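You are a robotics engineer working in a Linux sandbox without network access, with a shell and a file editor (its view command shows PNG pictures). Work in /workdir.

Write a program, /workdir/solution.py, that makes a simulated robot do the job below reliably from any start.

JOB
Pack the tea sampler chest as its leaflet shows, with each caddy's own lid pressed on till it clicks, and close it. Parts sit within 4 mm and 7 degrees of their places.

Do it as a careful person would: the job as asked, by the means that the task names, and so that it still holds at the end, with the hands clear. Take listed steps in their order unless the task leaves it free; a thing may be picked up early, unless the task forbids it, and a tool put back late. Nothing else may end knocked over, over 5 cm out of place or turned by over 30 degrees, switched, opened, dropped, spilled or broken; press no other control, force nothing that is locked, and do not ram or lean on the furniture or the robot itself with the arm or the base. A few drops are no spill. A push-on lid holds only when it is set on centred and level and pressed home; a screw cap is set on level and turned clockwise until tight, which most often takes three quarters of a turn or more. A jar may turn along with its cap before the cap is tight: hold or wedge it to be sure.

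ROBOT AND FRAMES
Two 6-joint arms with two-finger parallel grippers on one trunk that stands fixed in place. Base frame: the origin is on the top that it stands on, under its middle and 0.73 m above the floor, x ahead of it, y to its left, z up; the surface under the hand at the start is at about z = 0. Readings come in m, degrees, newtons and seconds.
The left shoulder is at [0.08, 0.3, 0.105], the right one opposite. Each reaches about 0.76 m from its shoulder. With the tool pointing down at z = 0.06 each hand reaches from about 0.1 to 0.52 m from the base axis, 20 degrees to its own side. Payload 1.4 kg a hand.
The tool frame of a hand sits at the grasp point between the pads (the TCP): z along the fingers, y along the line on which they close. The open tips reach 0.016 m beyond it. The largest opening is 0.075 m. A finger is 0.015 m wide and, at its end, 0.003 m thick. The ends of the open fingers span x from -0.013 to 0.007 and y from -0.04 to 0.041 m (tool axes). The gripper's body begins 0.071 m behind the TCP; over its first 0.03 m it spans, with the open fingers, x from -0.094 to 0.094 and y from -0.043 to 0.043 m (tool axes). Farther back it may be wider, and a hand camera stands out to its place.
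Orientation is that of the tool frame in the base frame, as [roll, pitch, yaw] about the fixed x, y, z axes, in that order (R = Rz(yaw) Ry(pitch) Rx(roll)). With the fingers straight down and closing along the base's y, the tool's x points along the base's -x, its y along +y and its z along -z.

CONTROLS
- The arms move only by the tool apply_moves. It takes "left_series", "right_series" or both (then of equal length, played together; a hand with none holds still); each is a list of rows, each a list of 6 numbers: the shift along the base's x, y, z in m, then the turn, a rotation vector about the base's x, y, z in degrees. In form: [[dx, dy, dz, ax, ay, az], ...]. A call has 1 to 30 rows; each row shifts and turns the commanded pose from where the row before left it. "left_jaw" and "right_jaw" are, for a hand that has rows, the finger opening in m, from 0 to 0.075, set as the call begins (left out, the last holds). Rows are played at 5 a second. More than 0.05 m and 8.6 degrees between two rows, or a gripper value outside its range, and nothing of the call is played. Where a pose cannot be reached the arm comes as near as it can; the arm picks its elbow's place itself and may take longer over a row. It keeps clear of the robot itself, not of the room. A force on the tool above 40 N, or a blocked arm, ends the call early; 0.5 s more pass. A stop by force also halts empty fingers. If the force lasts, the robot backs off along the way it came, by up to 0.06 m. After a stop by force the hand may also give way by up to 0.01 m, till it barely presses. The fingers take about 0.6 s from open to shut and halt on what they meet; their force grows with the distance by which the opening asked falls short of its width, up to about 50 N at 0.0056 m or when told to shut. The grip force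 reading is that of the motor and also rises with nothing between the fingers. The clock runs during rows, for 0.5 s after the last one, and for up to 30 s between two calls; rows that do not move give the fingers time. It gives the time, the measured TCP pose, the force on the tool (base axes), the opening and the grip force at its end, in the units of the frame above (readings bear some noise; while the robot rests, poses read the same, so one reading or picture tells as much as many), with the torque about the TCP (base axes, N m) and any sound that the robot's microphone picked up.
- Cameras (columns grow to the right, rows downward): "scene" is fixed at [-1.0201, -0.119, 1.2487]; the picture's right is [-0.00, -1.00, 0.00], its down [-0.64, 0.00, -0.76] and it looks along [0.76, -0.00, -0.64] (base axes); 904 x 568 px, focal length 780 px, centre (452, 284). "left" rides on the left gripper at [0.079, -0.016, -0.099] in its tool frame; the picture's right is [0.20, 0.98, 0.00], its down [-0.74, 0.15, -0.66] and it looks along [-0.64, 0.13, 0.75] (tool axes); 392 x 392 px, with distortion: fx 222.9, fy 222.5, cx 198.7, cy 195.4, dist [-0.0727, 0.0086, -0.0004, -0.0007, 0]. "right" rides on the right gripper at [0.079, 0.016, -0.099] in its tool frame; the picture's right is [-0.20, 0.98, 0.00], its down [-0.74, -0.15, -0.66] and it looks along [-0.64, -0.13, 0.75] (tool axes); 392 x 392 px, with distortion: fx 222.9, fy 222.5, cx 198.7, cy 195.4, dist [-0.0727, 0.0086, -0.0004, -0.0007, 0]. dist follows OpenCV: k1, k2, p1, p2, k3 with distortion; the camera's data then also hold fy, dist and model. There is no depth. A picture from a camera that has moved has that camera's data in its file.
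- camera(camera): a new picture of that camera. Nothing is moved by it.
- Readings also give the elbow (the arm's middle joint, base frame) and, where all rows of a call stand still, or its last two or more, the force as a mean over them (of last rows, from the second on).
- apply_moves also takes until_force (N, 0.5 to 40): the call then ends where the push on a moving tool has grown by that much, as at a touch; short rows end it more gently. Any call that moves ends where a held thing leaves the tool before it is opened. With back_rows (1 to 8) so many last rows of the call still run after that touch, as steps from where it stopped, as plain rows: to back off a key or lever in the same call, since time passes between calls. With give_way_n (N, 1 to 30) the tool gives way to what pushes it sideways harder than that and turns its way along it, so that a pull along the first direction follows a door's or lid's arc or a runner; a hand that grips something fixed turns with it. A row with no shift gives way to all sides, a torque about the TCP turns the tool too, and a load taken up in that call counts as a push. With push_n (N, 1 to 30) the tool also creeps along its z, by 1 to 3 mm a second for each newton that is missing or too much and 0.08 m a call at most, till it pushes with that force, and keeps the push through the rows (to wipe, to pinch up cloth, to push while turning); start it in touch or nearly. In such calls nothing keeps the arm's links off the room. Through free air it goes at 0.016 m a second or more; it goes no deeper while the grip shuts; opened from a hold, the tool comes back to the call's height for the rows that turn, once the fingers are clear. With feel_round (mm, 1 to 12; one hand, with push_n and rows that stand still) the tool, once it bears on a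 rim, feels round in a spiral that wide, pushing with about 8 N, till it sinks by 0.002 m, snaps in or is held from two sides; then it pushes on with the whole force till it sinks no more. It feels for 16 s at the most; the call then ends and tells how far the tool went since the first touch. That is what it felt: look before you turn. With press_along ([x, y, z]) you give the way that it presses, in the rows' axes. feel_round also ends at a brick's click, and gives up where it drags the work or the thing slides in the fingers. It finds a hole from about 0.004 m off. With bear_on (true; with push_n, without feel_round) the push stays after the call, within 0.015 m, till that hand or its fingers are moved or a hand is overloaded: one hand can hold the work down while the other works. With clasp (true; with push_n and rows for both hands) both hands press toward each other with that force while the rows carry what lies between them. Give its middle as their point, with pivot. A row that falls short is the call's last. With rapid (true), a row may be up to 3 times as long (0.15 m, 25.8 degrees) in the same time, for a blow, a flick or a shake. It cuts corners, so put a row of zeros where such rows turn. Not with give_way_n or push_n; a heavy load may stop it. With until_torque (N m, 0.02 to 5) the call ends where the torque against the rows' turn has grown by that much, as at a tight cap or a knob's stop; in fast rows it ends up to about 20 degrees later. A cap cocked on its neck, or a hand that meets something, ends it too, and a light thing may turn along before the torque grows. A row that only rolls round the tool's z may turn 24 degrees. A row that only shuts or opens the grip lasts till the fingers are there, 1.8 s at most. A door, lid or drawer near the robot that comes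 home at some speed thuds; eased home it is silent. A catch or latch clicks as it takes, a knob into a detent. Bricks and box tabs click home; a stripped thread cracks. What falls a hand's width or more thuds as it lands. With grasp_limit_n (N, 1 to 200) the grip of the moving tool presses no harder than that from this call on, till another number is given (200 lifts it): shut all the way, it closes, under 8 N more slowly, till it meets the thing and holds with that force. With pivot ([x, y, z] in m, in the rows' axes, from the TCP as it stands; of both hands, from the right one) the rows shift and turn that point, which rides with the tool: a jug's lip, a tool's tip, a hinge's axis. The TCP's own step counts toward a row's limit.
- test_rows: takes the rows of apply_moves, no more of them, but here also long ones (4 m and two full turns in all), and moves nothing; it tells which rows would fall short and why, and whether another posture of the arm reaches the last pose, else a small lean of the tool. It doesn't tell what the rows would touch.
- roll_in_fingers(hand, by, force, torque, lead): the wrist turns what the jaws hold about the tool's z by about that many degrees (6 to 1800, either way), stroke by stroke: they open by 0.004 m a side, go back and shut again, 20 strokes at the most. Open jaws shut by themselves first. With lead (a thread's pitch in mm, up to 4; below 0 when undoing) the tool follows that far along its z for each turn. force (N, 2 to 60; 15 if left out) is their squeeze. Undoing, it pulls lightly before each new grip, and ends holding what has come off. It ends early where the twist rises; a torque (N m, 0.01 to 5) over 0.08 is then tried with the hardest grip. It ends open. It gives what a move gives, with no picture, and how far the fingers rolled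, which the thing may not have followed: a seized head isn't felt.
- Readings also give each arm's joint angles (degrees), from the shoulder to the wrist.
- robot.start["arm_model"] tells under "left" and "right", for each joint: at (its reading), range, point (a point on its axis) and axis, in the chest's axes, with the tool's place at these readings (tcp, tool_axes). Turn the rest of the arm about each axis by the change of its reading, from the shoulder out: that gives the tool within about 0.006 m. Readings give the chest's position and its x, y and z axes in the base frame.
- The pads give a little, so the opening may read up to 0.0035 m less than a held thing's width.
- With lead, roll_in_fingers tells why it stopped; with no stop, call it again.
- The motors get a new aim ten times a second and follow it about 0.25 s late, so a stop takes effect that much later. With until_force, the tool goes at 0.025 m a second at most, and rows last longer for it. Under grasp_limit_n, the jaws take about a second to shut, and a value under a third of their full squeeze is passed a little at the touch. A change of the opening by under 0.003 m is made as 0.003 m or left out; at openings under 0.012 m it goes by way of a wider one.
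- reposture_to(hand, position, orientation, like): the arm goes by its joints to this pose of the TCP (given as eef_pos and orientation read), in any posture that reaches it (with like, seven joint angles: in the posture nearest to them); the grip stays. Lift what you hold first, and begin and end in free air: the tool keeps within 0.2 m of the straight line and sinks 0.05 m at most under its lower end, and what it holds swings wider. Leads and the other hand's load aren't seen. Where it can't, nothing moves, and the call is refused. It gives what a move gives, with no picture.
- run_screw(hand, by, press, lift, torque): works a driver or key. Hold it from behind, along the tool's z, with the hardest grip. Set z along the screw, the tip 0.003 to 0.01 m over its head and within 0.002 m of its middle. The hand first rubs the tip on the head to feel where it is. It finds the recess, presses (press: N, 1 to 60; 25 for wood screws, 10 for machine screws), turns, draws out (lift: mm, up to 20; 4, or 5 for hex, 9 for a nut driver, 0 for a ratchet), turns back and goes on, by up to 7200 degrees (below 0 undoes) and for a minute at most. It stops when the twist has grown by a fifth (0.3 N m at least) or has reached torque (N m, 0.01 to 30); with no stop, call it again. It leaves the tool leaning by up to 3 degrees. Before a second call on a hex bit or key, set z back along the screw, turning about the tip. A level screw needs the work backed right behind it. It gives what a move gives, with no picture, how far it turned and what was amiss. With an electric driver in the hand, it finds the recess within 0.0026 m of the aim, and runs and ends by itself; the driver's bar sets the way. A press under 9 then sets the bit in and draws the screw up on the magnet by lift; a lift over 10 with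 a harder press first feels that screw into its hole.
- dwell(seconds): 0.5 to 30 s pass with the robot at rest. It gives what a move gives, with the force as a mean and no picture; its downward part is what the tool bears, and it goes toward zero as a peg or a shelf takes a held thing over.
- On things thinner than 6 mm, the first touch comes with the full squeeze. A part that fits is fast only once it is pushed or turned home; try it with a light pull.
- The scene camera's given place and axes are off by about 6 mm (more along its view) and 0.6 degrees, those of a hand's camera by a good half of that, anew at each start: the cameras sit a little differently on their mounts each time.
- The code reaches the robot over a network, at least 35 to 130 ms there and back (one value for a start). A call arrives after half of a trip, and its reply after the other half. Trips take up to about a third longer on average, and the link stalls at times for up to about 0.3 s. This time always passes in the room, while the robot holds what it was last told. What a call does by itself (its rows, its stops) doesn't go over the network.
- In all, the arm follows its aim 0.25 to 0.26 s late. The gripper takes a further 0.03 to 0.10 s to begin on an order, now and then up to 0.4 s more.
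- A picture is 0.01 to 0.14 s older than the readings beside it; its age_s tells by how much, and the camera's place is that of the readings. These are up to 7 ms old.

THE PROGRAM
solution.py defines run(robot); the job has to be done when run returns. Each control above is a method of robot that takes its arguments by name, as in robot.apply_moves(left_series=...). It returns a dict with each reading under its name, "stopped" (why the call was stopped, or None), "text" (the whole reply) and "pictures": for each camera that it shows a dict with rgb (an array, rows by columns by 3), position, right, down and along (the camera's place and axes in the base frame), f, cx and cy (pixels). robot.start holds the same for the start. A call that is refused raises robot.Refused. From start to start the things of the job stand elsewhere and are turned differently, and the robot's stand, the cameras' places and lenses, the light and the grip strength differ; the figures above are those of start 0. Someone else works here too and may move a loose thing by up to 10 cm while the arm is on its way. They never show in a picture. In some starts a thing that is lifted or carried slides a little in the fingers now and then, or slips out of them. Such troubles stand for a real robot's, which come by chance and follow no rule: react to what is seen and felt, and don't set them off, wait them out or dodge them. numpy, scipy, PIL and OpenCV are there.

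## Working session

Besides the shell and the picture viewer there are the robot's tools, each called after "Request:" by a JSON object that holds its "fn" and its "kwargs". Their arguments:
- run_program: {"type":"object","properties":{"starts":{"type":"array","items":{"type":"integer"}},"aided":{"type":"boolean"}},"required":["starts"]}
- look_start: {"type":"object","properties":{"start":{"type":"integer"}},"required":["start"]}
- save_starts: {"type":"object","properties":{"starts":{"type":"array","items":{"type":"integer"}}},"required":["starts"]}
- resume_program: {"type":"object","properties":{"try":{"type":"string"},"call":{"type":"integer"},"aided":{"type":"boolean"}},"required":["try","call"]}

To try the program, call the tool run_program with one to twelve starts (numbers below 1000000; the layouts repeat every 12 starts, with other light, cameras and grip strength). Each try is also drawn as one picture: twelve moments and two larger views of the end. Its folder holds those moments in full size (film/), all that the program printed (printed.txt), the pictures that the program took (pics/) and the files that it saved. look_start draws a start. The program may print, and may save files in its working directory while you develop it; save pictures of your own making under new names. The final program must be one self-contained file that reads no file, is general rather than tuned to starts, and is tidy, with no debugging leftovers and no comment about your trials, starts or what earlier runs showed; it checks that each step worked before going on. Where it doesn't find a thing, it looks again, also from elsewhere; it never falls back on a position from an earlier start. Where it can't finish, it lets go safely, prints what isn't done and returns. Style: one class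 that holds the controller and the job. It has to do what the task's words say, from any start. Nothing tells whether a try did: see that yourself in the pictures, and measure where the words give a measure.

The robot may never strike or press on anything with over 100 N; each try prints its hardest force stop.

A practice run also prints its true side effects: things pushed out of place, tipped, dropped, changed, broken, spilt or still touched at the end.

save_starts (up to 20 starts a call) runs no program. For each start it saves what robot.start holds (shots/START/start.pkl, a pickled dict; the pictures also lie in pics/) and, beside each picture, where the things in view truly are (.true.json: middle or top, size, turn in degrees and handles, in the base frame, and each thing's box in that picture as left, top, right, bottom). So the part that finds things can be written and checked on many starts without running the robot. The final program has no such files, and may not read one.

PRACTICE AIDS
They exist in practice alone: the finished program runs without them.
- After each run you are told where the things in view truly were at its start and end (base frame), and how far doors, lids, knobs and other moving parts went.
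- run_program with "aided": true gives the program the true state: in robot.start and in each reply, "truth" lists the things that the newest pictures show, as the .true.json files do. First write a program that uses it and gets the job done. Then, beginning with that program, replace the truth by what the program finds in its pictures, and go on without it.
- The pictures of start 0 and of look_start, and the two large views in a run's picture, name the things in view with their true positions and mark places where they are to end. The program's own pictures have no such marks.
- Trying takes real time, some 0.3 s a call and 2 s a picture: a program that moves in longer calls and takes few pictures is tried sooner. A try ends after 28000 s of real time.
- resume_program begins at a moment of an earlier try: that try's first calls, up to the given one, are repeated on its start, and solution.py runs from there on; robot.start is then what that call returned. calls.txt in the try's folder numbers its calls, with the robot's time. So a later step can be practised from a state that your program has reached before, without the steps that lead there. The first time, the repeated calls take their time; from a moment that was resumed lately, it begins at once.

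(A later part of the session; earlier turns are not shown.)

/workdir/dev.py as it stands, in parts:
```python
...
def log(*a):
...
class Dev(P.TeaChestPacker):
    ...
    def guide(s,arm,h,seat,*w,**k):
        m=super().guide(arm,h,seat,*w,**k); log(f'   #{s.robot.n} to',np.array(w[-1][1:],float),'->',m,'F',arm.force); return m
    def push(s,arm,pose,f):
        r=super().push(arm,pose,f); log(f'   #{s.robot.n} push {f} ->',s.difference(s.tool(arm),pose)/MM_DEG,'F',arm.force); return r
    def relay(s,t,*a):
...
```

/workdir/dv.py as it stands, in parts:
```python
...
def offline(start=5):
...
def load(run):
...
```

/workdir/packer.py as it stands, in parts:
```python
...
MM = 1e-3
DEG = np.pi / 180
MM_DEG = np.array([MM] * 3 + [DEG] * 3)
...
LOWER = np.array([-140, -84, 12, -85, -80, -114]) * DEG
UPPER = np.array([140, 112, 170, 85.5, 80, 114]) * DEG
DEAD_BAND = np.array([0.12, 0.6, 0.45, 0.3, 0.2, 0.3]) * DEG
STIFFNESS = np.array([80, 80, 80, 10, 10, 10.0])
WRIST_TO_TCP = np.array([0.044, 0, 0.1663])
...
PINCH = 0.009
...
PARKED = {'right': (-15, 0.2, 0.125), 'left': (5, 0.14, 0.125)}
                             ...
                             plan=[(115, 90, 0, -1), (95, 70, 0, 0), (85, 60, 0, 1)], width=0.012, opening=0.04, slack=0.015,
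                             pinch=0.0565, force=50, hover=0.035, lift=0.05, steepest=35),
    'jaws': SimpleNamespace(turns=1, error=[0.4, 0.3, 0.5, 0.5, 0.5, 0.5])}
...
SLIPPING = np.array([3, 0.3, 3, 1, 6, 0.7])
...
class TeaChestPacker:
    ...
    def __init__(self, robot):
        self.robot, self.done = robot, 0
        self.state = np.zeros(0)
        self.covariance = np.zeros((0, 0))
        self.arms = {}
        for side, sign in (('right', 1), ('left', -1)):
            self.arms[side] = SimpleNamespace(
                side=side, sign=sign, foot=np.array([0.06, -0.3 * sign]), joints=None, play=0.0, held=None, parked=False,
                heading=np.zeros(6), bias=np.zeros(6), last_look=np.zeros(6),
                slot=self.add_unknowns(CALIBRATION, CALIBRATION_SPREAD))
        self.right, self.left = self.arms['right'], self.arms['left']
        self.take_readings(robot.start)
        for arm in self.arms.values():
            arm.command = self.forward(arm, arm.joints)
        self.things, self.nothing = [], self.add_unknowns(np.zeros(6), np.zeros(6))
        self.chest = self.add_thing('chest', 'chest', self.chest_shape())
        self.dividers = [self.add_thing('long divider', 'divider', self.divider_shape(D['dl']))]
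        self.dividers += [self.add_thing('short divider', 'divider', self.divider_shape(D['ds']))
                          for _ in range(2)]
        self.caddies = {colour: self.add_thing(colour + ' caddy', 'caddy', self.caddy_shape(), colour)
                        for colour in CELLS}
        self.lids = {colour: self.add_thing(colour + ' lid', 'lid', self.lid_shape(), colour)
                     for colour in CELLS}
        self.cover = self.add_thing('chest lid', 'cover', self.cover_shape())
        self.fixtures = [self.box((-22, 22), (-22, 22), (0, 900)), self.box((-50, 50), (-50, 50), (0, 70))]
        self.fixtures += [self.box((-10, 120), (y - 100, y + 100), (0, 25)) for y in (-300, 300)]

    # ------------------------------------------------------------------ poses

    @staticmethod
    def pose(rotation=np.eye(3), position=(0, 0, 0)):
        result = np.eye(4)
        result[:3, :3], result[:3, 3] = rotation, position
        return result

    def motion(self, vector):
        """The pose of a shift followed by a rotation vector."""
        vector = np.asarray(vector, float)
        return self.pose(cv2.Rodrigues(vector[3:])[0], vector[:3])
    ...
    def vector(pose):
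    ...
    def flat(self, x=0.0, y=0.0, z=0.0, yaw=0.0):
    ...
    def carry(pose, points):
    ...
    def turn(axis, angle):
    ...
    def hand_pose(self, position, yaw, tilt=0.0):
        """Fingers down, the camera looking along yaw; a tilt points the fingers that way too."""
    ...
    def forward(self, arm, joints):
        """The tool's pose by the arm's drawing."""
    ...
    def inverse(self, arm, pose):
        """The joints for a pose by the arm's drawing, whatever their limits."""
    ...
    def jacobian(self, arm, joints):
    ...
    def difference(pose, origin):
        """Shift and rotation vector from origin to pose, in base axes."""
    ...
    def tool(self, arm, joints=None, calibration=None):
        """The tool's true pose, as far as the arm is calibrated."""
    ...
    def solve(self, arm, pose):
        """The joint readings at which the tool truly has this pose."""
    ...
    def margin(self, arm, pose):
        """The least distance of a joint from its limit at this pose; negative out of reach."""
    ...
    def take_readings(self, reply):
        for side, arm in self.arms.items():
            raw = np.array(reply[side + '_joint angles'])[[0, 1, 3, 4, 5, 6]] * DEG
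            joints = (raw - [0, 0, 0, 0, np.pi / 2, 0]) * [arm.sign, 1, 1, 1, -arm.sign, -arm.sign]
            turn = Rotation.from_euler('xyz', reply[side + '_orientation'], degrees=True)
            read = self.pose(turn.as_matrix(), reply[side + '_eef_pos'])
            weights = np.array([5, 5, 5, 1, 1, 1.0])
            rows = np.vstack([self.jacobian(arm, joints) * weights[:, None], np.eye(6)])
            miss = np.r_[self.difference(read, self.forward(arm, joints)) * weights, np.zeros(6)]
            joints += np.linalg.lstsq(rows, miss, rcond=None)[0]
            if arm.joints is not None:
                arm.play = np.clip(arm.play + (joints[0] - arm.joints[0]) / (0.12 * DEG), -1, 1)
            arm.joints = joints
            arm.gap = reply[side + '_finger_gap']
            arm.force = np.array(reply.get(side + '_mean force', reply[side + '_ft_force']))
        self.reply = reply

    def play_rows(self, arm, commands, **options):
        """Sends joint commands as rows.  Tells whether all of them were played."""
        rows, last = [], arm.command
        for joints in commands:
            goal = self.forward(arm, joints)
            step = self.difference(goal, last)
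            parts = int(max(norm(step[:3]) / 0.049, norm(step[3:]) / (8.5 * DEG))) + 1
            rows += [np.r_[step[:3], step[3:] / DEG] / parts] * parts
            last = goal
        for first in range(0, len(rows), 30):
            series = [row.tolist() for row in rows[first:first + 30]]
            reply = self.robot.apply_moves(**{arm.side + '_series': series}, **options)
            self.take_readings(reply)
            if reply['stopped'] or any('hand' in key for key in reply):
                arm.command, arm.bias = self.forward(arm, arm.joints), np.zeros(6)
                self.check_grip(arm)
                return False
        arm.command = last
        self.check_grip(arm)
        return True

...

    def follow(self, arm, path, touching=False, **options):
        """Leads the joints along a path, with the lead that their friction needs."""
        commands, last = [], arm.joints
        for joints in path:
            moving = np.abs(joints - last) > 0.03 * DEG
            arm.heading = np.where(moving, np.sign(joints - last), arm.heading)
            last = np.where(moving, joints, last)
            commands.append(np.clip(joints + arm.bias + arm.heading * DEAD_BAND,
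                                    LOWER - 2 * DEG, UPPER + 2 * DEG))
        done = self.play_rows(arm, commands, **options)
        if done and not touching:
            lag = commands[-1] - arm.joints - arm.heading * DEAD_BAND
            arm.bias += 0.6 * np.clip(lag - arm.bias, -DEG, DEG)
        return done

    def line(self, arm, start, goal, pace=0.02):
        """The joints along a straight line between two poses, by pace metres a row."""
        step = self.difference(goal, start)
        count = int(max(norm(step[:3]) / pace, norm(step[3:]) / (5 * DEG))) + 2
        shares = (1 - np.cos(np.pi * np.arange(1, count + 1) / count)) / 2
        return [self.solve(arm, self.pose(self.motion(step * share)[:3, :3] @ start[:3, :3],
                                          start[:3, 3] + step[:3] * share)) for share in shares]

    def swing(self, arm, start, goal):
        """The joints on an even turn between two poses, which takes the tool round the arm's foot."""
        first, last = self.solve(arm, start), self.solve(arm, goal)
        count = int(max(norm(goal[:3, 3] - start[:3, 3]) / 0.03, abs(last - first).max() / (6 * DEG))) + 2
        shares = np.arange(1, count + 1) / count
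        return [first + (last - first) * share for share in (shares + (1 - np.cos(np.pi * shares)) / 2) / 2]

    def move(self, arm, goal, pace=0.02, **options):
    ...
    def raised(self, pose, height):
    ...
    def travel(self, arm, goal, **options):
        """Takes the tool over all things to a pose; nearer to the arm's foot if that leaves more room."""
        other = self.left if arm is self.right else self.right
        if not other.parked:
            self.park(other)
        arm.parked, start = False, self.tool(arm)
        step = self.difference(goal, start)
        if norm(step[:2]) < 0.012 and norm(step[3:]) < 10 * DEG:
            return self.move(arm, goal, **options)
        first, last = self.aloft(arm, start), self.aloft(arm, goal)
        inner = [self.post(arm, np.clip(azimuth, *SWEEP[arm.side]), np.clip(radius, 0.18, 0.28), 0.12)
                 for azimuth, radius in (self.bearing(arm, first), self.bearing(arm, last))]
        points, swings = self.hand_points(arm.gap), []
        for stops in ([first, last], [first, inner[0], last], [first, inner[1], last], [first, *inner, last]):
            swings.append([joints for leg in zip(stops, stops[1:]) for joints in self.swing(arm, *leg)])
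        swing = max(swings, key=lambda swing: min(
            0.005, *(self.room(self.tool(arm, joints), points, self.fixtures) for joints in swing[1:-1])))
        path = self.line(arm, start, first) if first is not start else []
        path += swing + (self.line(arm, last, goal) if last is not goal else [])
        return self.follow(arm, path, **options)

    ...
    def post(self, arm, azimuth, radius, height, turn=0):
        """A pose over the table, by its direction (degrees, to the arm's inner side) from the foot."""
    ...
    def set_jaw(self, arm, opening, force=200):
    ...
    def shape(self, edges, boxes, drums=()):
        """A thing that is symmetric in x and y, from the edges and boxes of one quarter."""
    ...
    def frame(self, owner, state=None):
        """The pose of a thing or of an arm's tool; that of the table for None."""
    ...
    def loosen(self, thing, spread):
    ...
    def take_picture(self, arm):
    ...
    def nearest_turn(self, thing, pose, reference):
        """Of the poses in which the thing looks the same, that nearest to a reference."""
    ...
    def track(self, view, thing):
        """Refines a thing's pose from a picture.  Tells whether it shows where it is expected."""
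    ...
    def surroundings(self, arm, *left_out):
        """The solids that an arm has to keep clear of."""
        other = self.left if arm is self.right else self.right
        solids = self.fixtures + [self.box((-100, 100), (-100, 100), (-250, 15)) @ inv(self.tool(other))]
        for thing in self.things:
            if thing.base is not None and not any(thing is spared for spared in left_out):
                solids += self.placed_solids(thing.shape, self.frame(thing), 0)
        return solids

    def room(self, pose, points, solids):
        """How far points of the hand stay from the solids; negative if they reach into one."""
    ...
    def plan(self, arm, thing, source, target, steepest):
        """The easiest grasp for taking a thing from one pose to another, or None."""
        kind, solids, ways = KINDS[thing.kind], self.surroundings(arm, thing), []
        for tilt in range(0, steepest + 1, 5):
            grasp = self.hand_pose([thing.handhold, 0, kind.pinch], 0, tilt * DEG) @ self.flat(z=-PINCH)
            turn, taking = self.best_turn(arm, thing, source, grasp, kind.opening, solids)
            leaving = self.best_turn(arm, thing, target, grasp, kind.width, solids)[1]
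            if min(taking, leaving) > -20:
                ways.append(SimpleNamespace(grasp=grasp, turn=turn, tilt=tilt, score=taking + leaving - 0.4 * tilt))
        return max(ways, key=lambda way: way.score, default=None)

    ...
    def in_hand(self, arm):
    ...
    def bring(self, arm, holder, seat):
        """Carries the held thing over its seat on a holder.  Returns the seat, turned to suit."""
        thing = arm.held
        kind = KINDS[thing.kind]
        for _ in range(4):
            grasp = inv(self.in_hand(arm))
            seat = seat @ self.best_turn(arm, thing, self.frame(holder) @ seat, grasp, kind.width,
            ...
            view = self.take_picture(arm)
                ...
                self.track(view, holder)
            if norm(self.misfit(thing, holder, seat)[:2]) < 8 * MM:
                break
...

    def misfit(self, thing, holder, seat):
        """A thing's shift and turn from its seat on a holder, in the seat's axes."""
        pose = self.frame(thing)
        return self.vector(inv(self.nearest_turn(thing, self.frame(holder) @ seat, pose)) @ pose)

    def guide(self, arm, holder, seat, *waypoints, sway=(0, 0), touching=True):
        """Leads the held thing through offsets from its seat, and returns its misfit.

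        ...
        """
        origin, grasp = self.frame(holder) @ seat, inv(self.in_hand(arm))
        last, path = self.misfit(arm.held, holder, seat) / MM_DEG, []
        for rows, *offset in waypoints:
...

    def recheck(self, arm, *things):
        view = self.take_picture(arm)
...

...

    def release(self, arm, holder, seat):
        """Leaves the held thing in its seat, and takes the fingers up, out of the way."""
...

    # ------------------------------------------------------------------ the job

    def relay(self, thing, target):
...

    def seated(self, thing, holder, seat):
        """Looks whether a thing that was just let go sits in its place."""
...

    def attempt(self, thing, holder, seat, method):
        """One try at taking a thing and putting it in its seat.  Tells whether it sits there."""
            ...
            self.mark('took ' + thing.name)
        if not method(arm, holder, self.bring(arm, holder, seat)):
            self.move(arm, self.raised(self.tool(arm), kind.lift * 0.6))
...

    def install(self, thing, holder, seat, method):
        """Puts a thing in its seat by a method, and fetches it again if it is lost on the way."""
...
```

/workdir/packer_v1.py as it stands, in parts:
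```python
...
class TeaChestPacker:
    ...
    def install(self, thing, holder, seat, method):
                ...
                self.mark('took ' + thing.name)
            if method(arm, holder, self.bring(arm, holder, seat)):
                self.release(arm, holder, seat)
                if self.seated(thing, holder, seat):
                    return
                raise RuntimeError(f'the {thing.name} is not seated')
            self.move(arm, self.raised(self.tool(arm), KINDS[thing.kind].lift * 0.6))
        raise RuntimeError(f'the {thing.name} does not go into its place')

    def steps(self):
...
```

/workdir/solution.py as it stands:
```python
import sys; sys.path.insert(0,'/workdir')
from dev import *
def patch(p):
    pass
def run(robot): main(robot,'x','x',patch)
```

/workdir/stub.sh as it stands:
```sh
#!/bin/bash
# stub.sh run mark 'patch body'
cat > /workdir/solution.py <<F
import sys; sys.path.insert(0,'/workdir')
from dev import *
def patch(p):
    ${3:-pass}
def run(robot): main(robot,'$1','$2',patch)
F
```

View /workdir/v/a.png

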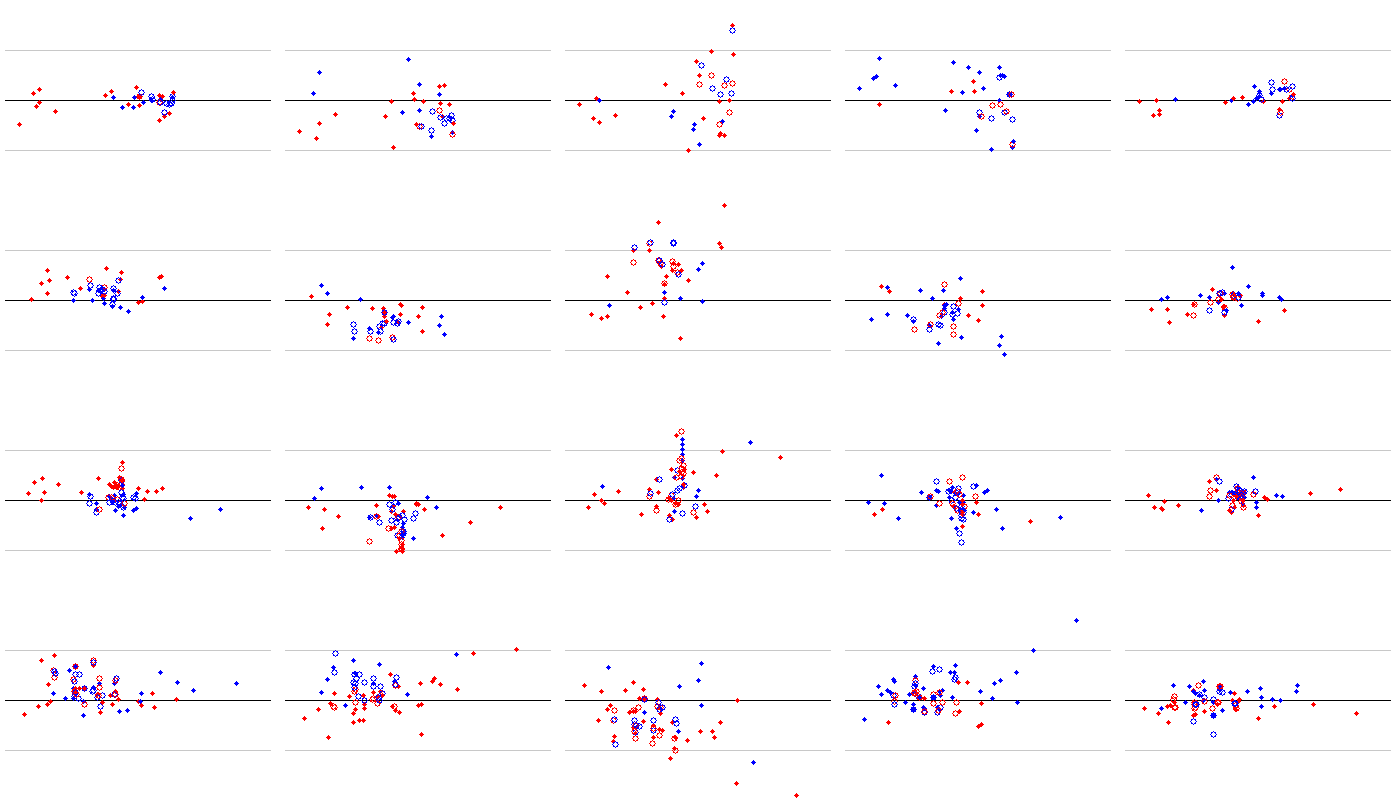

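```bash
cd /workdir && cat > t38.py <<'E'
from dv import *
import sys
p=offline(0); A=p.right; im=np.full((4*200,3*480,3),255,np.uint8); ALL=[]
for r,run in enumerate(sys.argv[1:]):
    V=load(run); R=[]; last=''
    for i,x in enumerate(V):
        a=x['snap']['arms']['right']; by=x['by'][-1]
        if x['side']=='right' and i>3:
            q=p.inverse(A,a['command'])-a['heading']*DEAD_BAND
            d=p.difference(p.forward(A,q),p.forward(A,a['joints']))/MM_DEG; J=p.jacobian(A,a['joints'])
            R.append((x['n'],d,(q-a['joints']),J,by,a['joints']))
    ALL.append(R)
    for j in range(3):
        o=np.array([j*480,r*200+100])
        for k in(-5,0,5): cv2.line(im,tuple(o+[5,-k*10]),tuple(o+[470,-k*10]),(200,200,200) if k else (0,0,0))
        for n,d,_,_,by,q in R:
            dd=p.turn(2,-q[0])@d[:3]
            cv2.circle(im,tuple((o+[n*1.4,-np.clip(dd[j],-9.5,9.5)*10]).astype(int)),3,(0,0,255) if by=='take' else (255,0,0),-1)
cv2.imwrite('v/a.png',im)
for g in (.3,.5,.7,1):
  for mode in ('joint','cart','polar'):
    E=[]
    for R in ALL:
        b=np.zeros(6)
        for n,d,l,J,by,q in R:
            Z=np.kron(np.eye(2),p.turn(2,q[0]))
            pred=J@b if mode=='joint' else b if mode=='cart' else Z@b
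            E.append((J@l-pred)/MM_DEG)
            b=b+g*((l if mode=='joint' else J@l if mode=='cart' else Z.T@J@l)-b)
    print(g,mode,np.sqrt(np.mean(np.square(E),0)))
E
python t38.py 019_start2{4,5,6,7} 2>&1 | tail -14
```

```text
0.3 joint [1.06 1.11 1.46 0.2  0.24 0.24]
0.3 cart [0.92 0.9  1.37 0.19 0.24 0.24]
0.3 polar [1.03 1.12 1.37 0.19 0.24 0.24]
0.5 joint [1.1  1.17 1.56 0.21 0.27 0.25]
0.5 cart [0.95 0.93 1.46 0.2  0.26 0.25]
0.5 polar [1.06 1.18 1.46 0.2  0.27 0.25]
0.7 joint [1.15 1.23 1.67 0.22 0.29 0.27]
0.7 cart [1.   1.   1.56 0.21 0.28 0.27]
0.7 polar [1.11 1.25 1.56 0.22 0.29 0.27]
1 joint [1.27 1.36 1.91 0.25 0.34 0.31]
1 cart [1.1  1.13 1.76 0.24 0.33 0.31]
1 polar [1.22 1.37 1.76 0.25 0.34 0.31]
```

View /workdir/v/a.png

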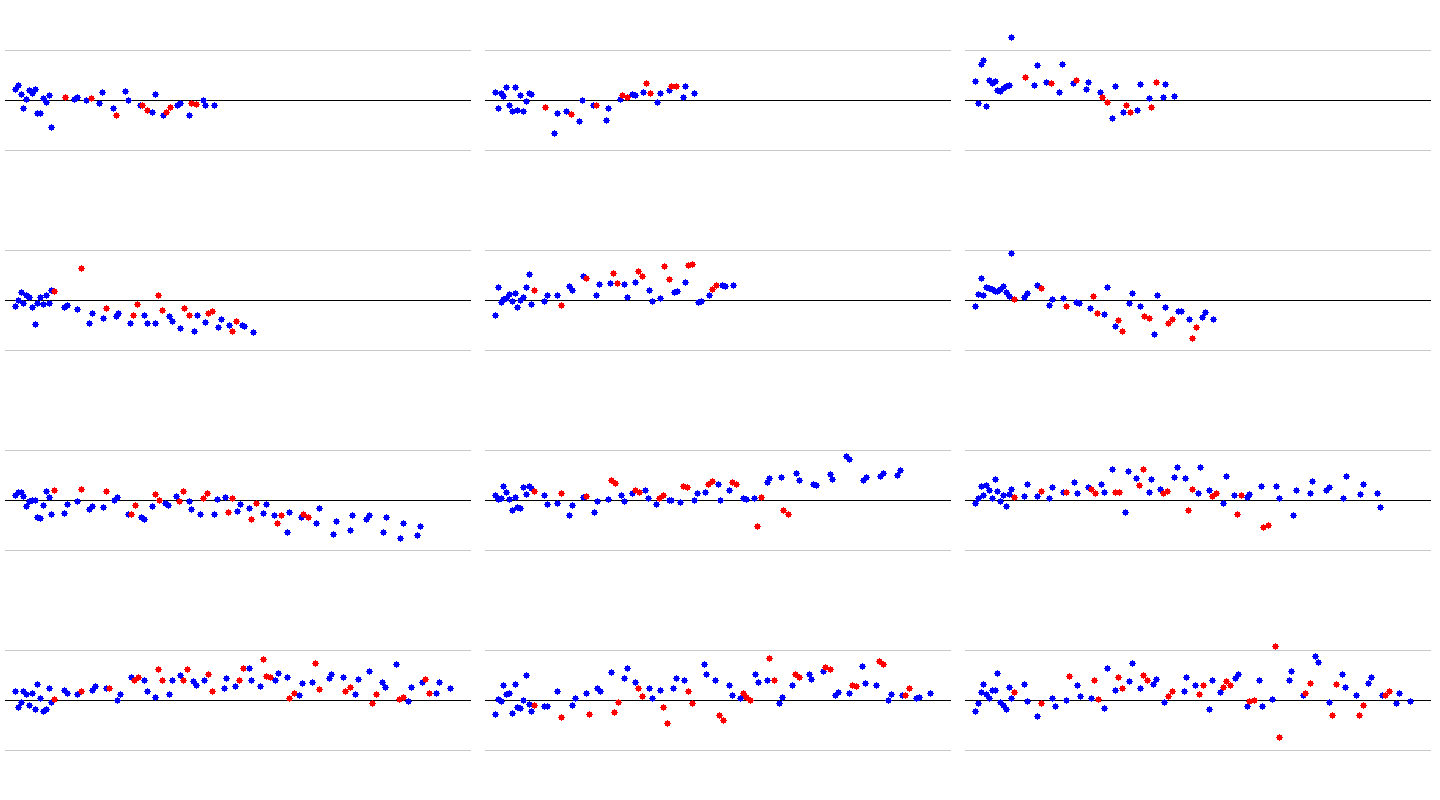

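```bash
cd /workdir && python - <<'E'
s=open('packer.py').read()
def rep(a,b,n=1):
    global s
    assert s.count(a)>=1,a
    s=s.replace(a,b)
def between(a,b,new):
    global s
    i=s.index(a); j=s.index(b,i); s=s[:i]+new+s[j:]
rep("heading=np.zeros(6), bias=np.zeros(6), last_look","heading=np.zeros(6), last_look")
rep("arm.command, arm.bias = self.forward(arm, arm.joints), np.zeros(6)","arm.command = self.forward(arm, arm.joints)")
between("    def follow(self","    def swing(self",'''    def follow(self, arm, path, touching=False, **options):
        """Leads the joints along a path, with the lead that their friction needs.

        The robot's own commanded pose drifts, which is made up for after each move in free air.
        """
        commands, last = [], arm.joints
        for joints in path:
            moving = np.abs(joints - last) > 0.03 * DEG
            arm.heading = np.where(moving, np.sign(joints - last), arm.heading)
            last = np.where(moving, joints, last)
            commands.append(np.clip(joints + arm.heading * DEAD_BAND, LOWER - 2 * DEG, UPPER + 2 * DEG))
        done = self.play_rows(arm, commands, **options)
        if done and not touching:
            drift = self.difference(self.forward(arm, arm.joints + arm.heading * DEAD_BAND), arm.command)
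            arm.command = self.displaced(arm.command, 0.4 * drift.clip(-DRIFT, DRIFT))
        return done

    def line(self, arm, start, goal, pace=0.02):
        """The joints along a straight line between two poses, by pace metres a row."""
        step = self.difference(goal, start)
        count = int(max(norm(step[:3]) / pace, norm(step[3:]) / (5 * DEG))) + 2
        shares = (1 - np.cos(np.pi * np.arange(1, count + 1) / count)) / 2
        return [self.solve(arm, self.displaced(start, step * share)) for share in shares]

''')
rep('''    @staticmethod
    def joint_errors(''','''    def displaced(self, pose, step):
        """A pose after a shift and a turn about its own origin, both in base axes."""
        return self.pose(self.motion(step)[:3, :3] @ pose[:3, :3], pose[:3, 3] + step[:3])

    @staticmethod
    def joint_errors(''')
rep("STIFFNESS = np","DRIFT = np.array([3, 3, 3, 0.7, 0.7, 0.7]) * MM_DEG\nSTIFFNESS = np")
rep("""            0.005, *(self.room(self.tool(arm, joints), points, self.fixtures) for joints in swing[1:-1])))""",
"""            [0.005] + [self.room(self.tool(arm, joints), points, self.fixtures) for joints in swing[1:-1]]))""")
rep("@ inv(self.tool(other))]","@ inv(self.post(other, *PARKED[other.side]))]")
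rep("grasp = self.hand_pose([thing.handhold, 0, kind.pinch], 0, tilt * DEG) @ self.flat(z=-PINCH)",
"""corner = 7 * MM * (np.cos(tilt * DEG) + abs(np.sin(tilt * DEG)) - 1)
            grasp = self.hand_pose([thing.handhold, 0, kind.pinch + corner], 0, tilt * DEG) @ self.flat(z=-PINCH)""")
rep("pinch=0.0565","pinch=0.055")
rep("        self.reply = reply\n","        self.reply = reply\n        self.heard += str(reply.get('heard', ''))\n")
rep("self.robot, self.done = robot, 0","self.robot, self.done, self.heard = robot, 0, ''")
between("    def recheck(self","    def release(self",'''    def line_up(self, arm, holder, seat, *offset):
        """Holds the thing at an offset from its seat, takes a close look, and corrects the pose."""
        self.guide(arm, holder, seat, (6, *offset), touching=False)
        view = self.take_picture(arm)
        lids = self.lids.values() if arm.held is self.cover else ()
        for thing in (arm.held, self.chest, *lids) + ((holder,) if holder is not self.chest else ()):
            self.track(view, thing)
        for _ in range(3):
            if norm(self.misfit(arm.held, holder, seat)[:2] - offset[:2]) > 1.3:
                self.guide(arm, holder, seat, (4, *offset), touching=False)

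    def slot_in(self, arm, chest, seat):
        """Puts the held divider in: one end first, then against that wall, then level and down."""
        half = arm.held.shape.size[0] / MM
        pose, grasp = self.raised(self.frame(chest) @ seat, 0.04), inv(self.in_hand(arm))
        end = max((1, -1), key=lambda end: self.margin(arm, pose @ self.motion([0, 0, 0, 0, 0.1 * end, 0]) @ grasp))
        pitch = end * 5.5 / half / DEG
        self.line_up(arm, chest, seat, -1.5 * end, 0, 44, 0, pitch)
        self.guide(arm, chest, seat, (28, -1.5 * end, 0, 25, 0, pitch), sway=(0, 1.5))
        self.guide(arm, chest, seat, (4, 5 * end, 0, 25, 0, pitch), (2, 5 * end, 0, 25, 0, pitch),
                   (10, 4 * end, 0, 18, 0, 0))
        if half < 60:
            self.guide(arm, chest, seat, (4, 0, 0, 17), (20, 0, 0, 8), sway=(4, 0))
        return self.guide(arm, chest, seat, (8, 0, 0, -5))[2] < 2 and self.leave(arm, chest, seat)

    def stand_in(self, arm, chest, seat):
        """Lowers the held caddy into its cell."""
        self.line_up(arm, chest, seat, 0, 0, 40)
        if self.guide(arm, chest, seat, (2, 0, 0, 38), (20, 0, 0, 24), sway=(1, 1))[2] > 29:
            return False
        return self.guide(arm, chest, seat, (10, 0, 0, 2))[2] < 6.5 and self.leave(arm, chest, seat)

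    def push(self, arm, pose, force):
        """Presses down at a pose.  The joints are led past it as far as they give, so the tool stays upright."""
        joints = self.solve(arm, pose)
        give = -force * self.jacobian(arm, joints)[2] / STIFFNESS
        self.follow(arm, [joints + give * share for share in (0.2, 0.4, 0.6, 0.8, 0.9, 1, 1)], touching=True)

    def press(self, arm, pose, forces):
        """Presses harder and harder till a lid clicks, and eases off.  Tells whether it did."""
        for force in forces:
            if 'snap' not in self.heard:
                self.push(arm, pose, force)
        self.move(arm, self.raised(pose, -MM), touching=True)
        return 'snap' in self.heard

    def press_on(self, arm, caddy, seat):
        """Sets the held lid on its caddy and presses it home: in the grip, or else with the fingertips."""
        self.line_up(arm, caddy, seat, 0, 0, 13)
        self.heard, lid = '', arm.held
        self.guide(arm, caddy, seat, (2, 0, 0, 12), (12, 0, 0, 4), sway=(0.8, 0.8))
        if self.guide(arm, caddy, seat, (5, 0, 0, -1))[2] > 4:
            return False
        pose = self.frame(caddy) @ seat @ inv(self.in_hand(arm))
        clicked = self.press(arm, pose, (12, 18))
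        self.release(arm, caddy, seat)
        if not clicked:
            pose[:3, 3] = self.carry(self.frame(lid), [0, 0, lid.shape.size[2]]) - 0.016 * pose[:3, 2]
            self.set_jaw(arm, 0.0, 20)
            self.move(arm, pose, 0.004, touching=True)
            clicked = self.press(arm, pose, (12, 18, 25, 33))
            self.move(arm, self.raised(pose, 0.03))
        return clicked

    def close_over(self, arm, chest, seat):
        """Slides the held chest lid over the caddies and the liner."""
        self.line_up(arm, chest, seat, 0, 0, 38)
        self.guide(arm, chest, seat, (10, 0, 0, 15), touching=False)
        self.guide(arm, chest, seat, (24, 0, 0, 2), sway=(1.5, 1.5))
        return self.guide(arm, chest, seat, (8, 0, 0, -5))[2] < 2.5 and self.leave(arm, chest, seat)

''')
rep('''        return self.vector(inv(self.nearest_turn(thing, self.frame(holder) @ seat, pose)) @ pose)''','''        return self.vector(inv(self.nearest_turn(thing, self.frame(holder) @ seat, pose)) @ pose) / MM_DEG''')
rep("in the seat's axes.","in mm and degrees in the seat's axes.")
rep("self.misfit(arm.held, holder, seat) / MM_DEG","self.misfit(arm.held, holder, seat)")
rep("if norm(self.misfit(thing, holder, seat)[:2]) < 8 * MM:","if norm(self.misfit(thing, holder, seat)[:2]) < 8:")
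rep('''    # ------------------------------------------------------------------ the job
''','''    def leave(self, arm, holder, seat):
        """Lets go of the held thing, and looks whether it sits in its place."""
        thing = arm.held
        self.release(arm, holder, seat)
        view = self.take_picture(arm)
        self.track(view, self.chest)
        if not self.track(view, thing):
            raise RuntimeError(f'the {thing.name} is not seated')
        return True

    # ------------------------------------------------------------------ the job
''')
between("    def seated(self","    def attempt(self","")
between("        if not method(arm, holder, self.bring(","    def install(self",'''        if method(arm, holder, self.bring(arm, holder, seat)):
            return True
        if arm.held:
            self.move(arm, self.raised(self.tool(arm), kind.lift * 0.6))
            self.loosen(thing, SLIPPING)
        return False

''')
open('packer.py','w').write(s)
s=open('dev.py').read()
rep("r=super().push(arm,pose,f); log(","super().push(arm,pose,f); log(")
rep("'F',arm.force); return r","'F',arm.force)")
open('dev.py','w').write(s)
E
./stub.sh x x; python -c "
from dv import *
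p=offline(0); print(p.surroundings(p.right)[-1].shape)"
```

```text
(6, 4)
```

Request:
{"fn": "run_program", "kwargs": {"starts": [36,28,29,30,31,32], "aided": true}}

```text
start 36: the program ran to its end; ended at 469 s after 239 calls; force stops 0; side effects: none; picture: runs/020_start36/film.png
truly, at the start (base frame, m): sampler chest middle [0.371, -0.062, 0.02], turned -41.0 degrees; long divider middle [0.165, -0.124, 0.022], turned -34.0 degrees; short divider middle [0.129, -0.179, 0.022], turned -34.0 degrees; short divider middle [0.147, -0.152, 0.022], turned -34.0 degrees; small red caddy middle [0.266, 0.162, 0.028], turned -49.0 degrees; small yellow caddy middle [0.19, -0.031, 0.028], turned -11.0 degrees; small green caddy middle [0.294, 0.274, 0.028], turned -24.0 degrees; small blue caddy middle [0.111, 0.056, 0.028], turned -30.0 degrees; small purple caddy middle [0.352, 0.111, 0.028], turned -18.0 degrees; small black caddy middle [0.198, 0.104, 0.028], turned -68.0 degrees; glazed chest lid middle [0.554, -0.183, 0.033], turned -46.0 degrees; red caddy lid middle [0.345, -0.343, 0.007], turned -75.0 degrees; yellow caddy lid middle [0.483, -0.359, 0.007], turned -24.0 degrees; green caddy lid middle [0.387, -0.244, 0.007], turned -30.0 degrees; blue caddy lid middle [0.495, -0.269, 0.007], turned -34.0 degrees; purple caddy lid middle [0.42, -0.307, 0.007], turned -62.0 degrees
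truly, at the end (base frame, m): sampler chest middle [0.369, -0.06, 0.02], turned -41.0 degrees; long divider middle [0.369, -0.06, 0.023], turned 139.0 degrees; short divider middle [0.388, -0.077, 0.023], turned -131.0 degrees; short divider middle [0.35, -0.043, 0.023], turned -131.0 degrees; small red caddy middle [0.346, -0.008, 0.034], turned -42.0 degrees; small yellow caddy middle [0.385, -0.039, 0.034], turned -41.0 degrees; small green caddy middle [0.423, -0.075, 0.034], turned -41.0 degrees; small blue caddy middle [0.312, -0.045, 0.034], turned 139.0 degrees; small purple caddy middle [0.351, -0.08, 0.034], turned -41.0 degrees; small black caddy middle [0.392, -0.114, 0.034], turned -131.0 degrees; glazed chest lid middle [0.554, -0.183, 0.033], turned -46.0 degrees; red caddy lid middle [0.345, -0.343, 0.007], turned -75.0 degrees; green caddy lid middle [0.387, -0.244, 0.007], turned -30.0 degrees; purple caddy lid middle [0.42, -0.307, 0.007], turned -62.0 degrees; black caddy lid middle [0.33, -0.186, 0.007], turned -30.0 degrees; leaflet middle [0.545, 0.124, 0.133], turned -46.0 degrees
FAILED the green caddy is not seated

start 28: the program ran to its end; ended at 733 s after 394 calls; force stops 0; side effects: none; picture: runs/020_start28/film.png
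truly, at the start (base frame, m): sampler chest middle [0.36, -0.16, 0.02], turned -57.0 degrees; long divider middle [0.185, -0.161, 0.022], turned -43.0 degrees; short divider middle [0.14, -0.209, 0.022], turned -43.0 degrees; short divider middle [0.162, -0.185, 0.022], turned -43.0 degrees; small red caddy middle [0.297, 0.146, 0.028], turned -41.0 degrees; small yellow caddy middle [0.223, -0.093, 0.028], turned -45.0 degrees; small green caddy middle [0.194, 0.147, 0.028], turned -50.0 degrees; small blue caddy middle [0.114, 0.112, 0.028], turned -52.0 degrees; small black caddy middle [0.197, 0.058, 0.028], turned -42.0 degrees; glazed chest lid middle [0.592, -0.275, 0.033], turned -51.0 degrees; red caddy lid middle [0.459, -0.449, 0.007], turned -18.0 degrees; yellow caddy lid middle [0.528, -0.404, 0.007], turned -57.0 degrees; green caddy lid middle [0.286, -0.353, 0.007], turned -33.0 degrees; blue caddy lid middle [0.397, -0.327, 0.007], turned -38.0 degrees; purple caddy lid middle [0.351, -0.447, 0.007], turned -36.0 degrees; black caddy lid middle [0.301, -0.275, 0.007], turned -70.0 degrees
truly, at the end (base frame, m): sampler chest middle [0.357, -0.158, 0.02], turned -56.0 degrees; long divider middle [0.356, -0.157, 0.023], turned -56.0 degrees; short divider middle [0.342, -0.136, 0.023], turned 34.0 degrees; small red caddy middle [0.349, -0.102, 0.034], turned -56.0 degrees; small yellow caddy middle [0.376, -0.143, 0.034], turned -146.0 degrees; small green caddy middle [0.405, -0.185, 0.034], turned -56.0 degrees; small blue caddy middle [0.306, -0.13, 0.034], turned -146.0 degrees; small purple caddy middle [0.335, -0.173, 0.034], turned -56.0 degrees; small black caddy middle [0.363, -0.215, 0.034], turned 34.0 degrees; glazed chest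 lid middle [0.356, -0.157, 0.063], turned -56.0 degrees; red caddy lid middle [0.349, -0.102, 0.059], turned 76.0 degrees; yellow caddy lid middle [0.376, -0.143, 0.059], turned 81.0 degrees; green caddy lid middle [0.405, -0.185, 0.059], turned 2.0 degrees; blue caddy lid middle [0.306, -0.13, 0.059], turned -19.0 degrees; purple caddy lid middle [0.335, -0.173, 0.059], turned 11.0 degrees; black caddy lid middle [0.363, -0.215, 0.059], turned 40.0 degrees
DONE

start 29: the program ran to its end; ended at 737 s after 386 calls; force stops 0; side effects: none; picture: runs/020_start29/film.png
truly, at the start (base frame, m): sampler chest middle [0.337, -0.238, 0.02], turned -54.0 degrees; long divider middle [0.177, -0.116, 0.022], turned -62.0 degrees; short divider middle [0.119, -0.148, 0.022], turned -62.0 degrees; short divider middle [0.148, -0.132, 0.022], turned -62.0 degrees; small red caddy middle [0.281, 0.021, 0.028], turned -49.0 degrees; small yellow caddy middle [0.259, -0.084, 0.028], turned -42.0 degrees; small green caddy middle [0.248, 0.142, 0.028], turned -60.0 degrees; small blue caddy middle [0.164, 0.076, 0.028], turned -27.0 degrees; small purple caddy middle [0.359, -0.104, 0.028], turned -47.0 degrees; small black caddy middle [0.222, -0.028, 0.028], turned -36.0 degrees; glazed chest lid middle [0.573, -0.334, 0.033], turned -52.0 degrees; red caddy lid middle [0.404, -0.515, 0.007], turned -78.0 degrees; yellow caddy lid middle [0.538, -0.476, 0.007], turned -51.0 degrees; green caddy lid middle [0.344, -0.425, 0.007], turned -62.0 degrees; blue caddy lid middle [0.479, -0.404, 0.007], turned -53.0 degrees; purple caddy lid middle [0.44, -0.45, 0.007], turned -52.0 degrees
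truly, at the end (base frame, m): sampler chest middle [0.336, -0.237, 0.02], turned -54.0 degrees; long divider middle [0.336, -0.238, 0.023], turned 126.0 degrees; short divider middle [0.321, -0.217, 0.023], turned -144.0 degrees; small red caddy middle [0.325, -0.182, 0.034], turned -54.0 degrees; small yellow caddy middle [0.357, -0.223, 0.034], turned -53.0 degrees; small green caddy middle [0.388, -0.264, 0.034], turned -54.0 degrees; small blue caddy middle [0.286, -0.211, 0.034], turned -145.0 degrees; small purple caddy middle [0.315, -0.253, 0.034], turned -54.0 degrees; small black caddy middle [0.344, -0.294, 0.034], turned -54.0 degrees; glazed chest lid middle [0.335, -0.237, 0.063], turned -54.0 degrees; red caddy lid middle [0.325, -0.182, 0.059], turned -33.0 degrees; yellow caddy lid middle [0.357, -0.223, 0.059], turned 103.0 degrees; green caddy lid middle [0.388, -0.264, 0.059], turned -14.0 degrees; blue caddy lid middle [0.286, -0.211, 0.059], turned 71.0 degrees; purple caddy lid middle [0.315, -0.253, 0.059], turned -2.0 degrees; black caddy lid middle [0.344, -0.294, 0.059], turned 52.0 degrees
DONE

start 30: the program ran to its end; ended at 242 s after 120 calls; force stops 0; side effects: none; picture: runs/020_start30/film.png
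truly, at the start (base frame, m): sampler chest middle [0.376, -0.215, 0.02], turned -59.0 degrees; long divider middle [0.171, -0.104, 0.022], turned -37.0 degrees; short divider middle [0.131, -0.156, 0.022], turned -37.0 degrees; short divider middle [0.151, -0.13, 0.022], turned -37.0 degrees; small red caddy middle [0.309, 0.057, 0.028], turned -38.0 degrees; small yellow caddy middle [0.295, -0.054, 0.028], turned -37.0 degrees; small green caddy middle [0.236, 0.158, 0.028], turned -44.0 degrees; small blue caddy middle [0.133, 0.036, 0.028], turned -12.0 degrees; small purple caddy middle [0.428, -0.055, 0.028], turned -46.0 degrees; small black caddy middle [0.204, -0.003, 0.028], turned -70.0 degrees; glazed chest lid middle [0.623, -0.298, 0.033], turned -50.0 degrees; red caddy lid middle [0.439, -0.485, 0.007], turned -9.0 degrees; yellow caddy lid middle [0.53, -0.503, 0.007], turned -33.0 degrees; green caddy lid middle [0.28, -0.373, 0.007], turned -59.0 degrees; blue caddy lid middle [0.413, -0.383, 0.007], turned -55.0 degrees; purple caddy lid middle [0.549, -0.396, 0.007], turned -19.0 degrees
truly, at the end (base frame, m): sampler chest middle [0.373, -0.214, 0.02], turned -58.0 degrees; long divider middle [0.372, -0.214, 0.023], turned 122.0 degrees; short divider middle [0.386, -0.235, 0.023], turned -148.0 degrees; short divider middle [0.359, -0.192, 0.023], turned -149.0 degrees; small red caddy middle [0.309, 0.057, 0.028], turned -38.0 degrees; small yellow caddy middle [0.296, -0.054, 0.028], turned -36.0 degrees; small green caddy middle [0.236, 0.158, 0.028], turned -44.0 degrees; small blue caddy middle [0.133, 0.036, 0.028], turned -12.0 degrees; small purple caddy middle [0.428, -0.055, 0.028], turned -46.0 degrees; small black caddy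 middle [0.183, -0.051, 0.022], turned -9.0 degrees; glazed chest lid middle [0.623, -0.298, 0.033], turned -50.0 degrees; red caddy lid middle [0.439, -0.485, 0.007], turned -9.0 degrees; yellow caddy lid middle [0.53, -0.503, 0.007], turned -33.0 degrees; green caddy lid middle [0.28, -0.373, 0.007], turned -59.0 degrees; blue caddy lid middle [0.413, -0.383, 0.007], turned -55.0 degrees; divider rack middle [0.15, -0.132, 0.007], turned -38.0 degrees
the black caddy slipped out of the fingers
FAILED locate limit

start 31: the program ran to its end; ended at 699 s after 387 calls; force stops 0; side effects: none; picture: runs/020_start31/film.png
truly, at the start (base frame, m): sampler chest middle [0.326, -0.148, 0.02], turned -45.0 degrees; long divider middle [0.176, -0.158, 0.022], turned -54.0 degrees; short divider middle [0.123, -0.197, 0.022], turned -54.0 degrees; short divider middle [0.15, -0.178, 0.022], turned -54.0 degrees; small red caddy middle [0.284, 0.106, 0.028], turned -58.0 degrees; small yellow caddy middle [0.268, -0.008, 0.028], turned -48.0 degrees; small green caddy middle [0.211, 0.16, 0.028], turned -33.0 degrees; small blue caddy middle [0.096, 0.089, 0.028], turned -28.0 degrees; small purple caddy middle [0.369, -0.016, 0.028], turned -57.0 degrees; small black caddy middle [0.17, -0.006, 0.028], turned -62.0 degrees; glazed chest lid middle [0.567, -0.247, 0.033], turned -36.0 degrees; red caddy lid middle [0.45, -0.486, 0.007], turned -14.0 degrees; blue caddy lid middle [0.5, -0.351, 0.007], turned -68.0 degrees; purple caddy lid middle [0.359, -0.329, 0.007], turned -59.0 degrees; black caddy lid middle [0.412, -0.271, 0.007], turned -65.0 degrees; divider rack middle [0.15, -0.178, 0.007], turned -54.0 degrees
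truly, at the end (base frame, m): sampler chest middle [0.323, -0.147, 0.02], turned -45.0 degrees; short divider middle [0.341, -0.166, 0.023], turned -135.0 degrees; small red caddy middle [0.306, -0.093, 0.034], turned -45.0 degrees; small yellow caddy middle [0.339, -0.13, 0.034], turned -135.0 degrees; small green caddy middle [0.378, -0.166, 0.034], turned -46.0 degrees; small blue caddy middle [0.267, -0.129, 0.034], turned 45.0 degrees; small purple caddy middle [0.304, -0.166, 0.034], turned -45.0 degrees; small black caddy middle [0.339, -0.202, 0.034], turned -46.0 degrees; glazed chest lid middle [0.322, -0.146, 0.063], turned -45.0 degrees; red caddy lid middle [0.306, -0.093, 0.059], turned 61.0 degrees; yellow caddy lid middle [0.339, -0.13, 0.059], turned -122.0 degrees; green caddy lid middle [0.378, -0.166, 0.059], turned 21.0 degrees; blue caddy lid middle [0.267, -0.129, 0.059], turned 37.0 degrees; purple caddy lid middle [0.304, -0.166, 0.059], turned -30.0 degrees; black caddy lid middle [0.339, -0.202, 0.059], turned -51.0 degrees; divider rack middle [0.15, -0.178, 0.007], turned -54.0 degrees
DONE

start 32: the program ran to its end; ended at 432 s after 218 calls; force stops 0; side effects: none; picture: runs/020_start32/film.png
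truly, at the start (base frame, m): sampler chest middle [0.372, -0.207, 0.02], turned -72.0 degrees; long divider middle [0.135, -0.078, 0.022], turned -44.0 degrees; short divider middle [0.089, -0.125, 0.022], turned -44.0 degrees; short divider middle [0.112, -0.102, 0.022], turned -44.0 degrees; small red caddy middle [0.249, 0.021, 0.028], turned -52.0 degrees; small yellow caddy middle [0.25, -0.085, 0.028], turned -65.0 degrees; small green caddy middle [0.287, 0.113, 0.028], turned -46.0 degrees; small blue caddy middle [0.192, 0.094, 0.028], turned -40.0 degrees; small purple caddy middle [0.321, -0.05, 0.028], turned -28.0 degrees; small black caddy middle [0.164, -0.029, 0.028], turned -48.0 degrees; glazed chest lid middle [0.575, -0.342, 0.033], turned -46.0 degrees; red caddy lid middle [0.353, -0.484, 0.007], turned -37.0 degrees; yellow caddy lid middle [0.549, -0.48, 0.007], turned -44.0 degrees; green caddy lid middle [0.293, -0.403, 0.007], turned -51.0 degrees; blue caddy lid middle [0.495, -0.403, 0.007], turned -37.0 degrees; purple caddy lid middle [0.462, -0.471, 0.007], turned -61.0 degrees
truly, at the end (base frame, m): sampler chest middle [0.297, -0.254, 0.02], turned -70.0 degrees; long divider middle [0.297, -0.255, 0.023], turned 110.0 degrees; short divider middle [0.306, -0.278, 0.023], turned -160.0 degrees; short divider middle [0.288, -0.23, 0.023], turned 20.0 degrees; small red caddy middle [0.305, -0.199, 0.034], turned -160.0 degrees; small yellow caddy middle [0.32, -0.244, 0.034], turned -70.0 degrees; small green caddy middle [0.34, -0.293, 0.034], turned -70.0 degrees; small blue caddy middle [0.255, -0.215, 0.034], turned -70.0 degrees; small purple caddy middle [0.275, -0.263, 0.034], turned 20.0 degrees; small black caddy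 middle [0.164, -0.029, 0.028], turned -48.0 degrees; glazed chest lid middle [0.575, -0.342, 0.033], turned -46.0 degrees; red caddy lid middle [0.353, -0.484, 0.007], turned -37.0 degrees; yellow caddy lid middle [0.549, -0.48, 0.007], turned -44.0 degrees; green caddy lid middle [0.293, -0.403, 0.007], turned -51.0 degrees; blue caddy lid middle [0.495, -0.403, 0.007], turned -37.0 degrees; purple caddy lid middle [0.462, -0.471, 0.007], turned -61.0 degrees
the purple caddy slipped out of the fingers
FAILED the black caddy is out of reach
```

```bash
cd /workdir; for s in 36 28 29 30 31 32; do echo "--- $s"; grep -n '!!\|FAIL\|locate\|relay\|None\|search.*False\|lost' runs/020_start$s/dev.txt | grep -v "'snap'" | awk -F: '$1>12' | cut -c1-150 | head -14; done; echo; tail -12 runs/020_start36/dev.txt | cut -c1-120; grep "search" runs/020_start32/dev.txt | head -30 | cut -c1-70 | grep "caddy\|black"; python moved.py '020*' | grep -v "locate"
```

```text
--- 36
21:   v10 search green caddy False 
24:   v10 search black caddy False 
139:  plan right red caddy None
140:  relay red caddy
183:  plan right green caddy None
184:  relay green caddy
209:FAILED the green caddy is not seated
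--- 28
21:   v10 search green caddy False 
156:  plan right green caddy None
157:  relay green caddy
184:  plan right red caddy None
185:  relay red caddy
331:  plan right chest lid None
332:  relay chest lid
--- 29
182:  plan right green caddy None
183:  relay green caddy
--- 30
92:  !! #101 t216.5 stopped in row 9 (right hand): the held thing left the tool; the comma {}
93:== lost black caddy call 101 t 216 real 462 {'camera': 39, 'apply_moves': 335}
95:  locate black caddy
97:   v32 search black caddy False 
99:   v33 search black caddy False 
101:   v34 search black caddy False 
103:   v35 search black caddy False 
105:   v36 search black caddy False 
107:   v37 search black caddy False 
109:   v38 search black caddy False 
111:   v39 search black caddy False 
113:   v40 search black caddy False 
114:FAILED locate limit
--- 31
21:   v10 search green caddy False 
23:   v10 search purple caddy False 
24:   v10 search black caddy False 
161:  plan right red caddy None
162:  relay red caddy
187:  plan right green caddy None
188:  relay green caddy
--- 32
23:   v10 search blue caddy False 
111:  !! #126 t263.7 stopped in row 6 (right hand): the held thing left the tool; the comma {}
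113:== lost purple caddy call 127 t 268 real 520 {'camera': 50, 'apply_moves': 383}
115:  locate purple caddy
171:  plan right green caddy None
172:  relay green caddy
197:  plan right black caddy None
198:  relay black caddy
199:FAILED the black caddy is out of reach

   v68 track green caddy True n86 s0.72 e376 [ 0.8 -0.1  0.1 -0.  -0.5 -0.1]
   v68 track chest True n230 s0.76 e796 [-1.1 -0.1  0.1  0.2  0.7  0.5]
   #231 to [ 0.  0. 40.] -> [-1.5  0.3 36.7  0.   0.6 -0.1] F [2.3 2.1 0.2]
   v69 track green caddy True n91 s0.74 e416 [ 0.2 -0.1 -0.1 -0.  -0.1 -0. ]
   v69 track chest True n205 s0.80 e1037 [ 0.3 -0.2  0.7 -0.   0.3 -0.1]
   #233 to [ 0.  0. 40.] -> [-0.4 -0.4 39.2 -0.   0.2 -0.1] F [-3.3 -0.8 -1.7]
   #234 to [ 0.  0. 24.] -> [-0.5 -0.4 21.7  0.2  0.1  0. ] F [2.2 2.2 0.5]
   #235 to [0. 0. 2.] -> [ 0.1 -0.5  4.7  0.1 -0.1 -0. ] F [2.2 0.1 1.2]
   #237 jaw 48 -> 48.2 0.1
   v70 track chest True n216 s0.88 e1038 [ 0.2 -0.2 -0.1 -0.1 -0.1 -0. ]
   v70 track green caddy False n54 s0.48 e131 [-0. -0.  0.  0.  0. -0.]
FAILED the green caddy is not seated
   v10 search red caddy True [250.4  22.5  -0. ]
   v10 search yellow caddy True [250.9 -84.4  -0. ]
   v10 search green caddy True [287.  116.2   0. ]
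   v10 search blue caddy False 
   v10 search purple caddy True [322.4 -49.1   0. ]
   v10 search black caddy True [566.4 -41.2  -0. ]
   v10 search black lid True [ 387.2 -417.8   -0. ]
   v18 search blue caddy True [192.8  96.7  -0. ]
   v40 search purple caddy True [320.1 -50.7  -0. ]
runs/020_start32 sampler chest views 5 6 calls 13 15 ['look_from', 'look_from'] [-72. -51.   0.] yaw -72.0 -70.0 at [0.372, -0.207]
```

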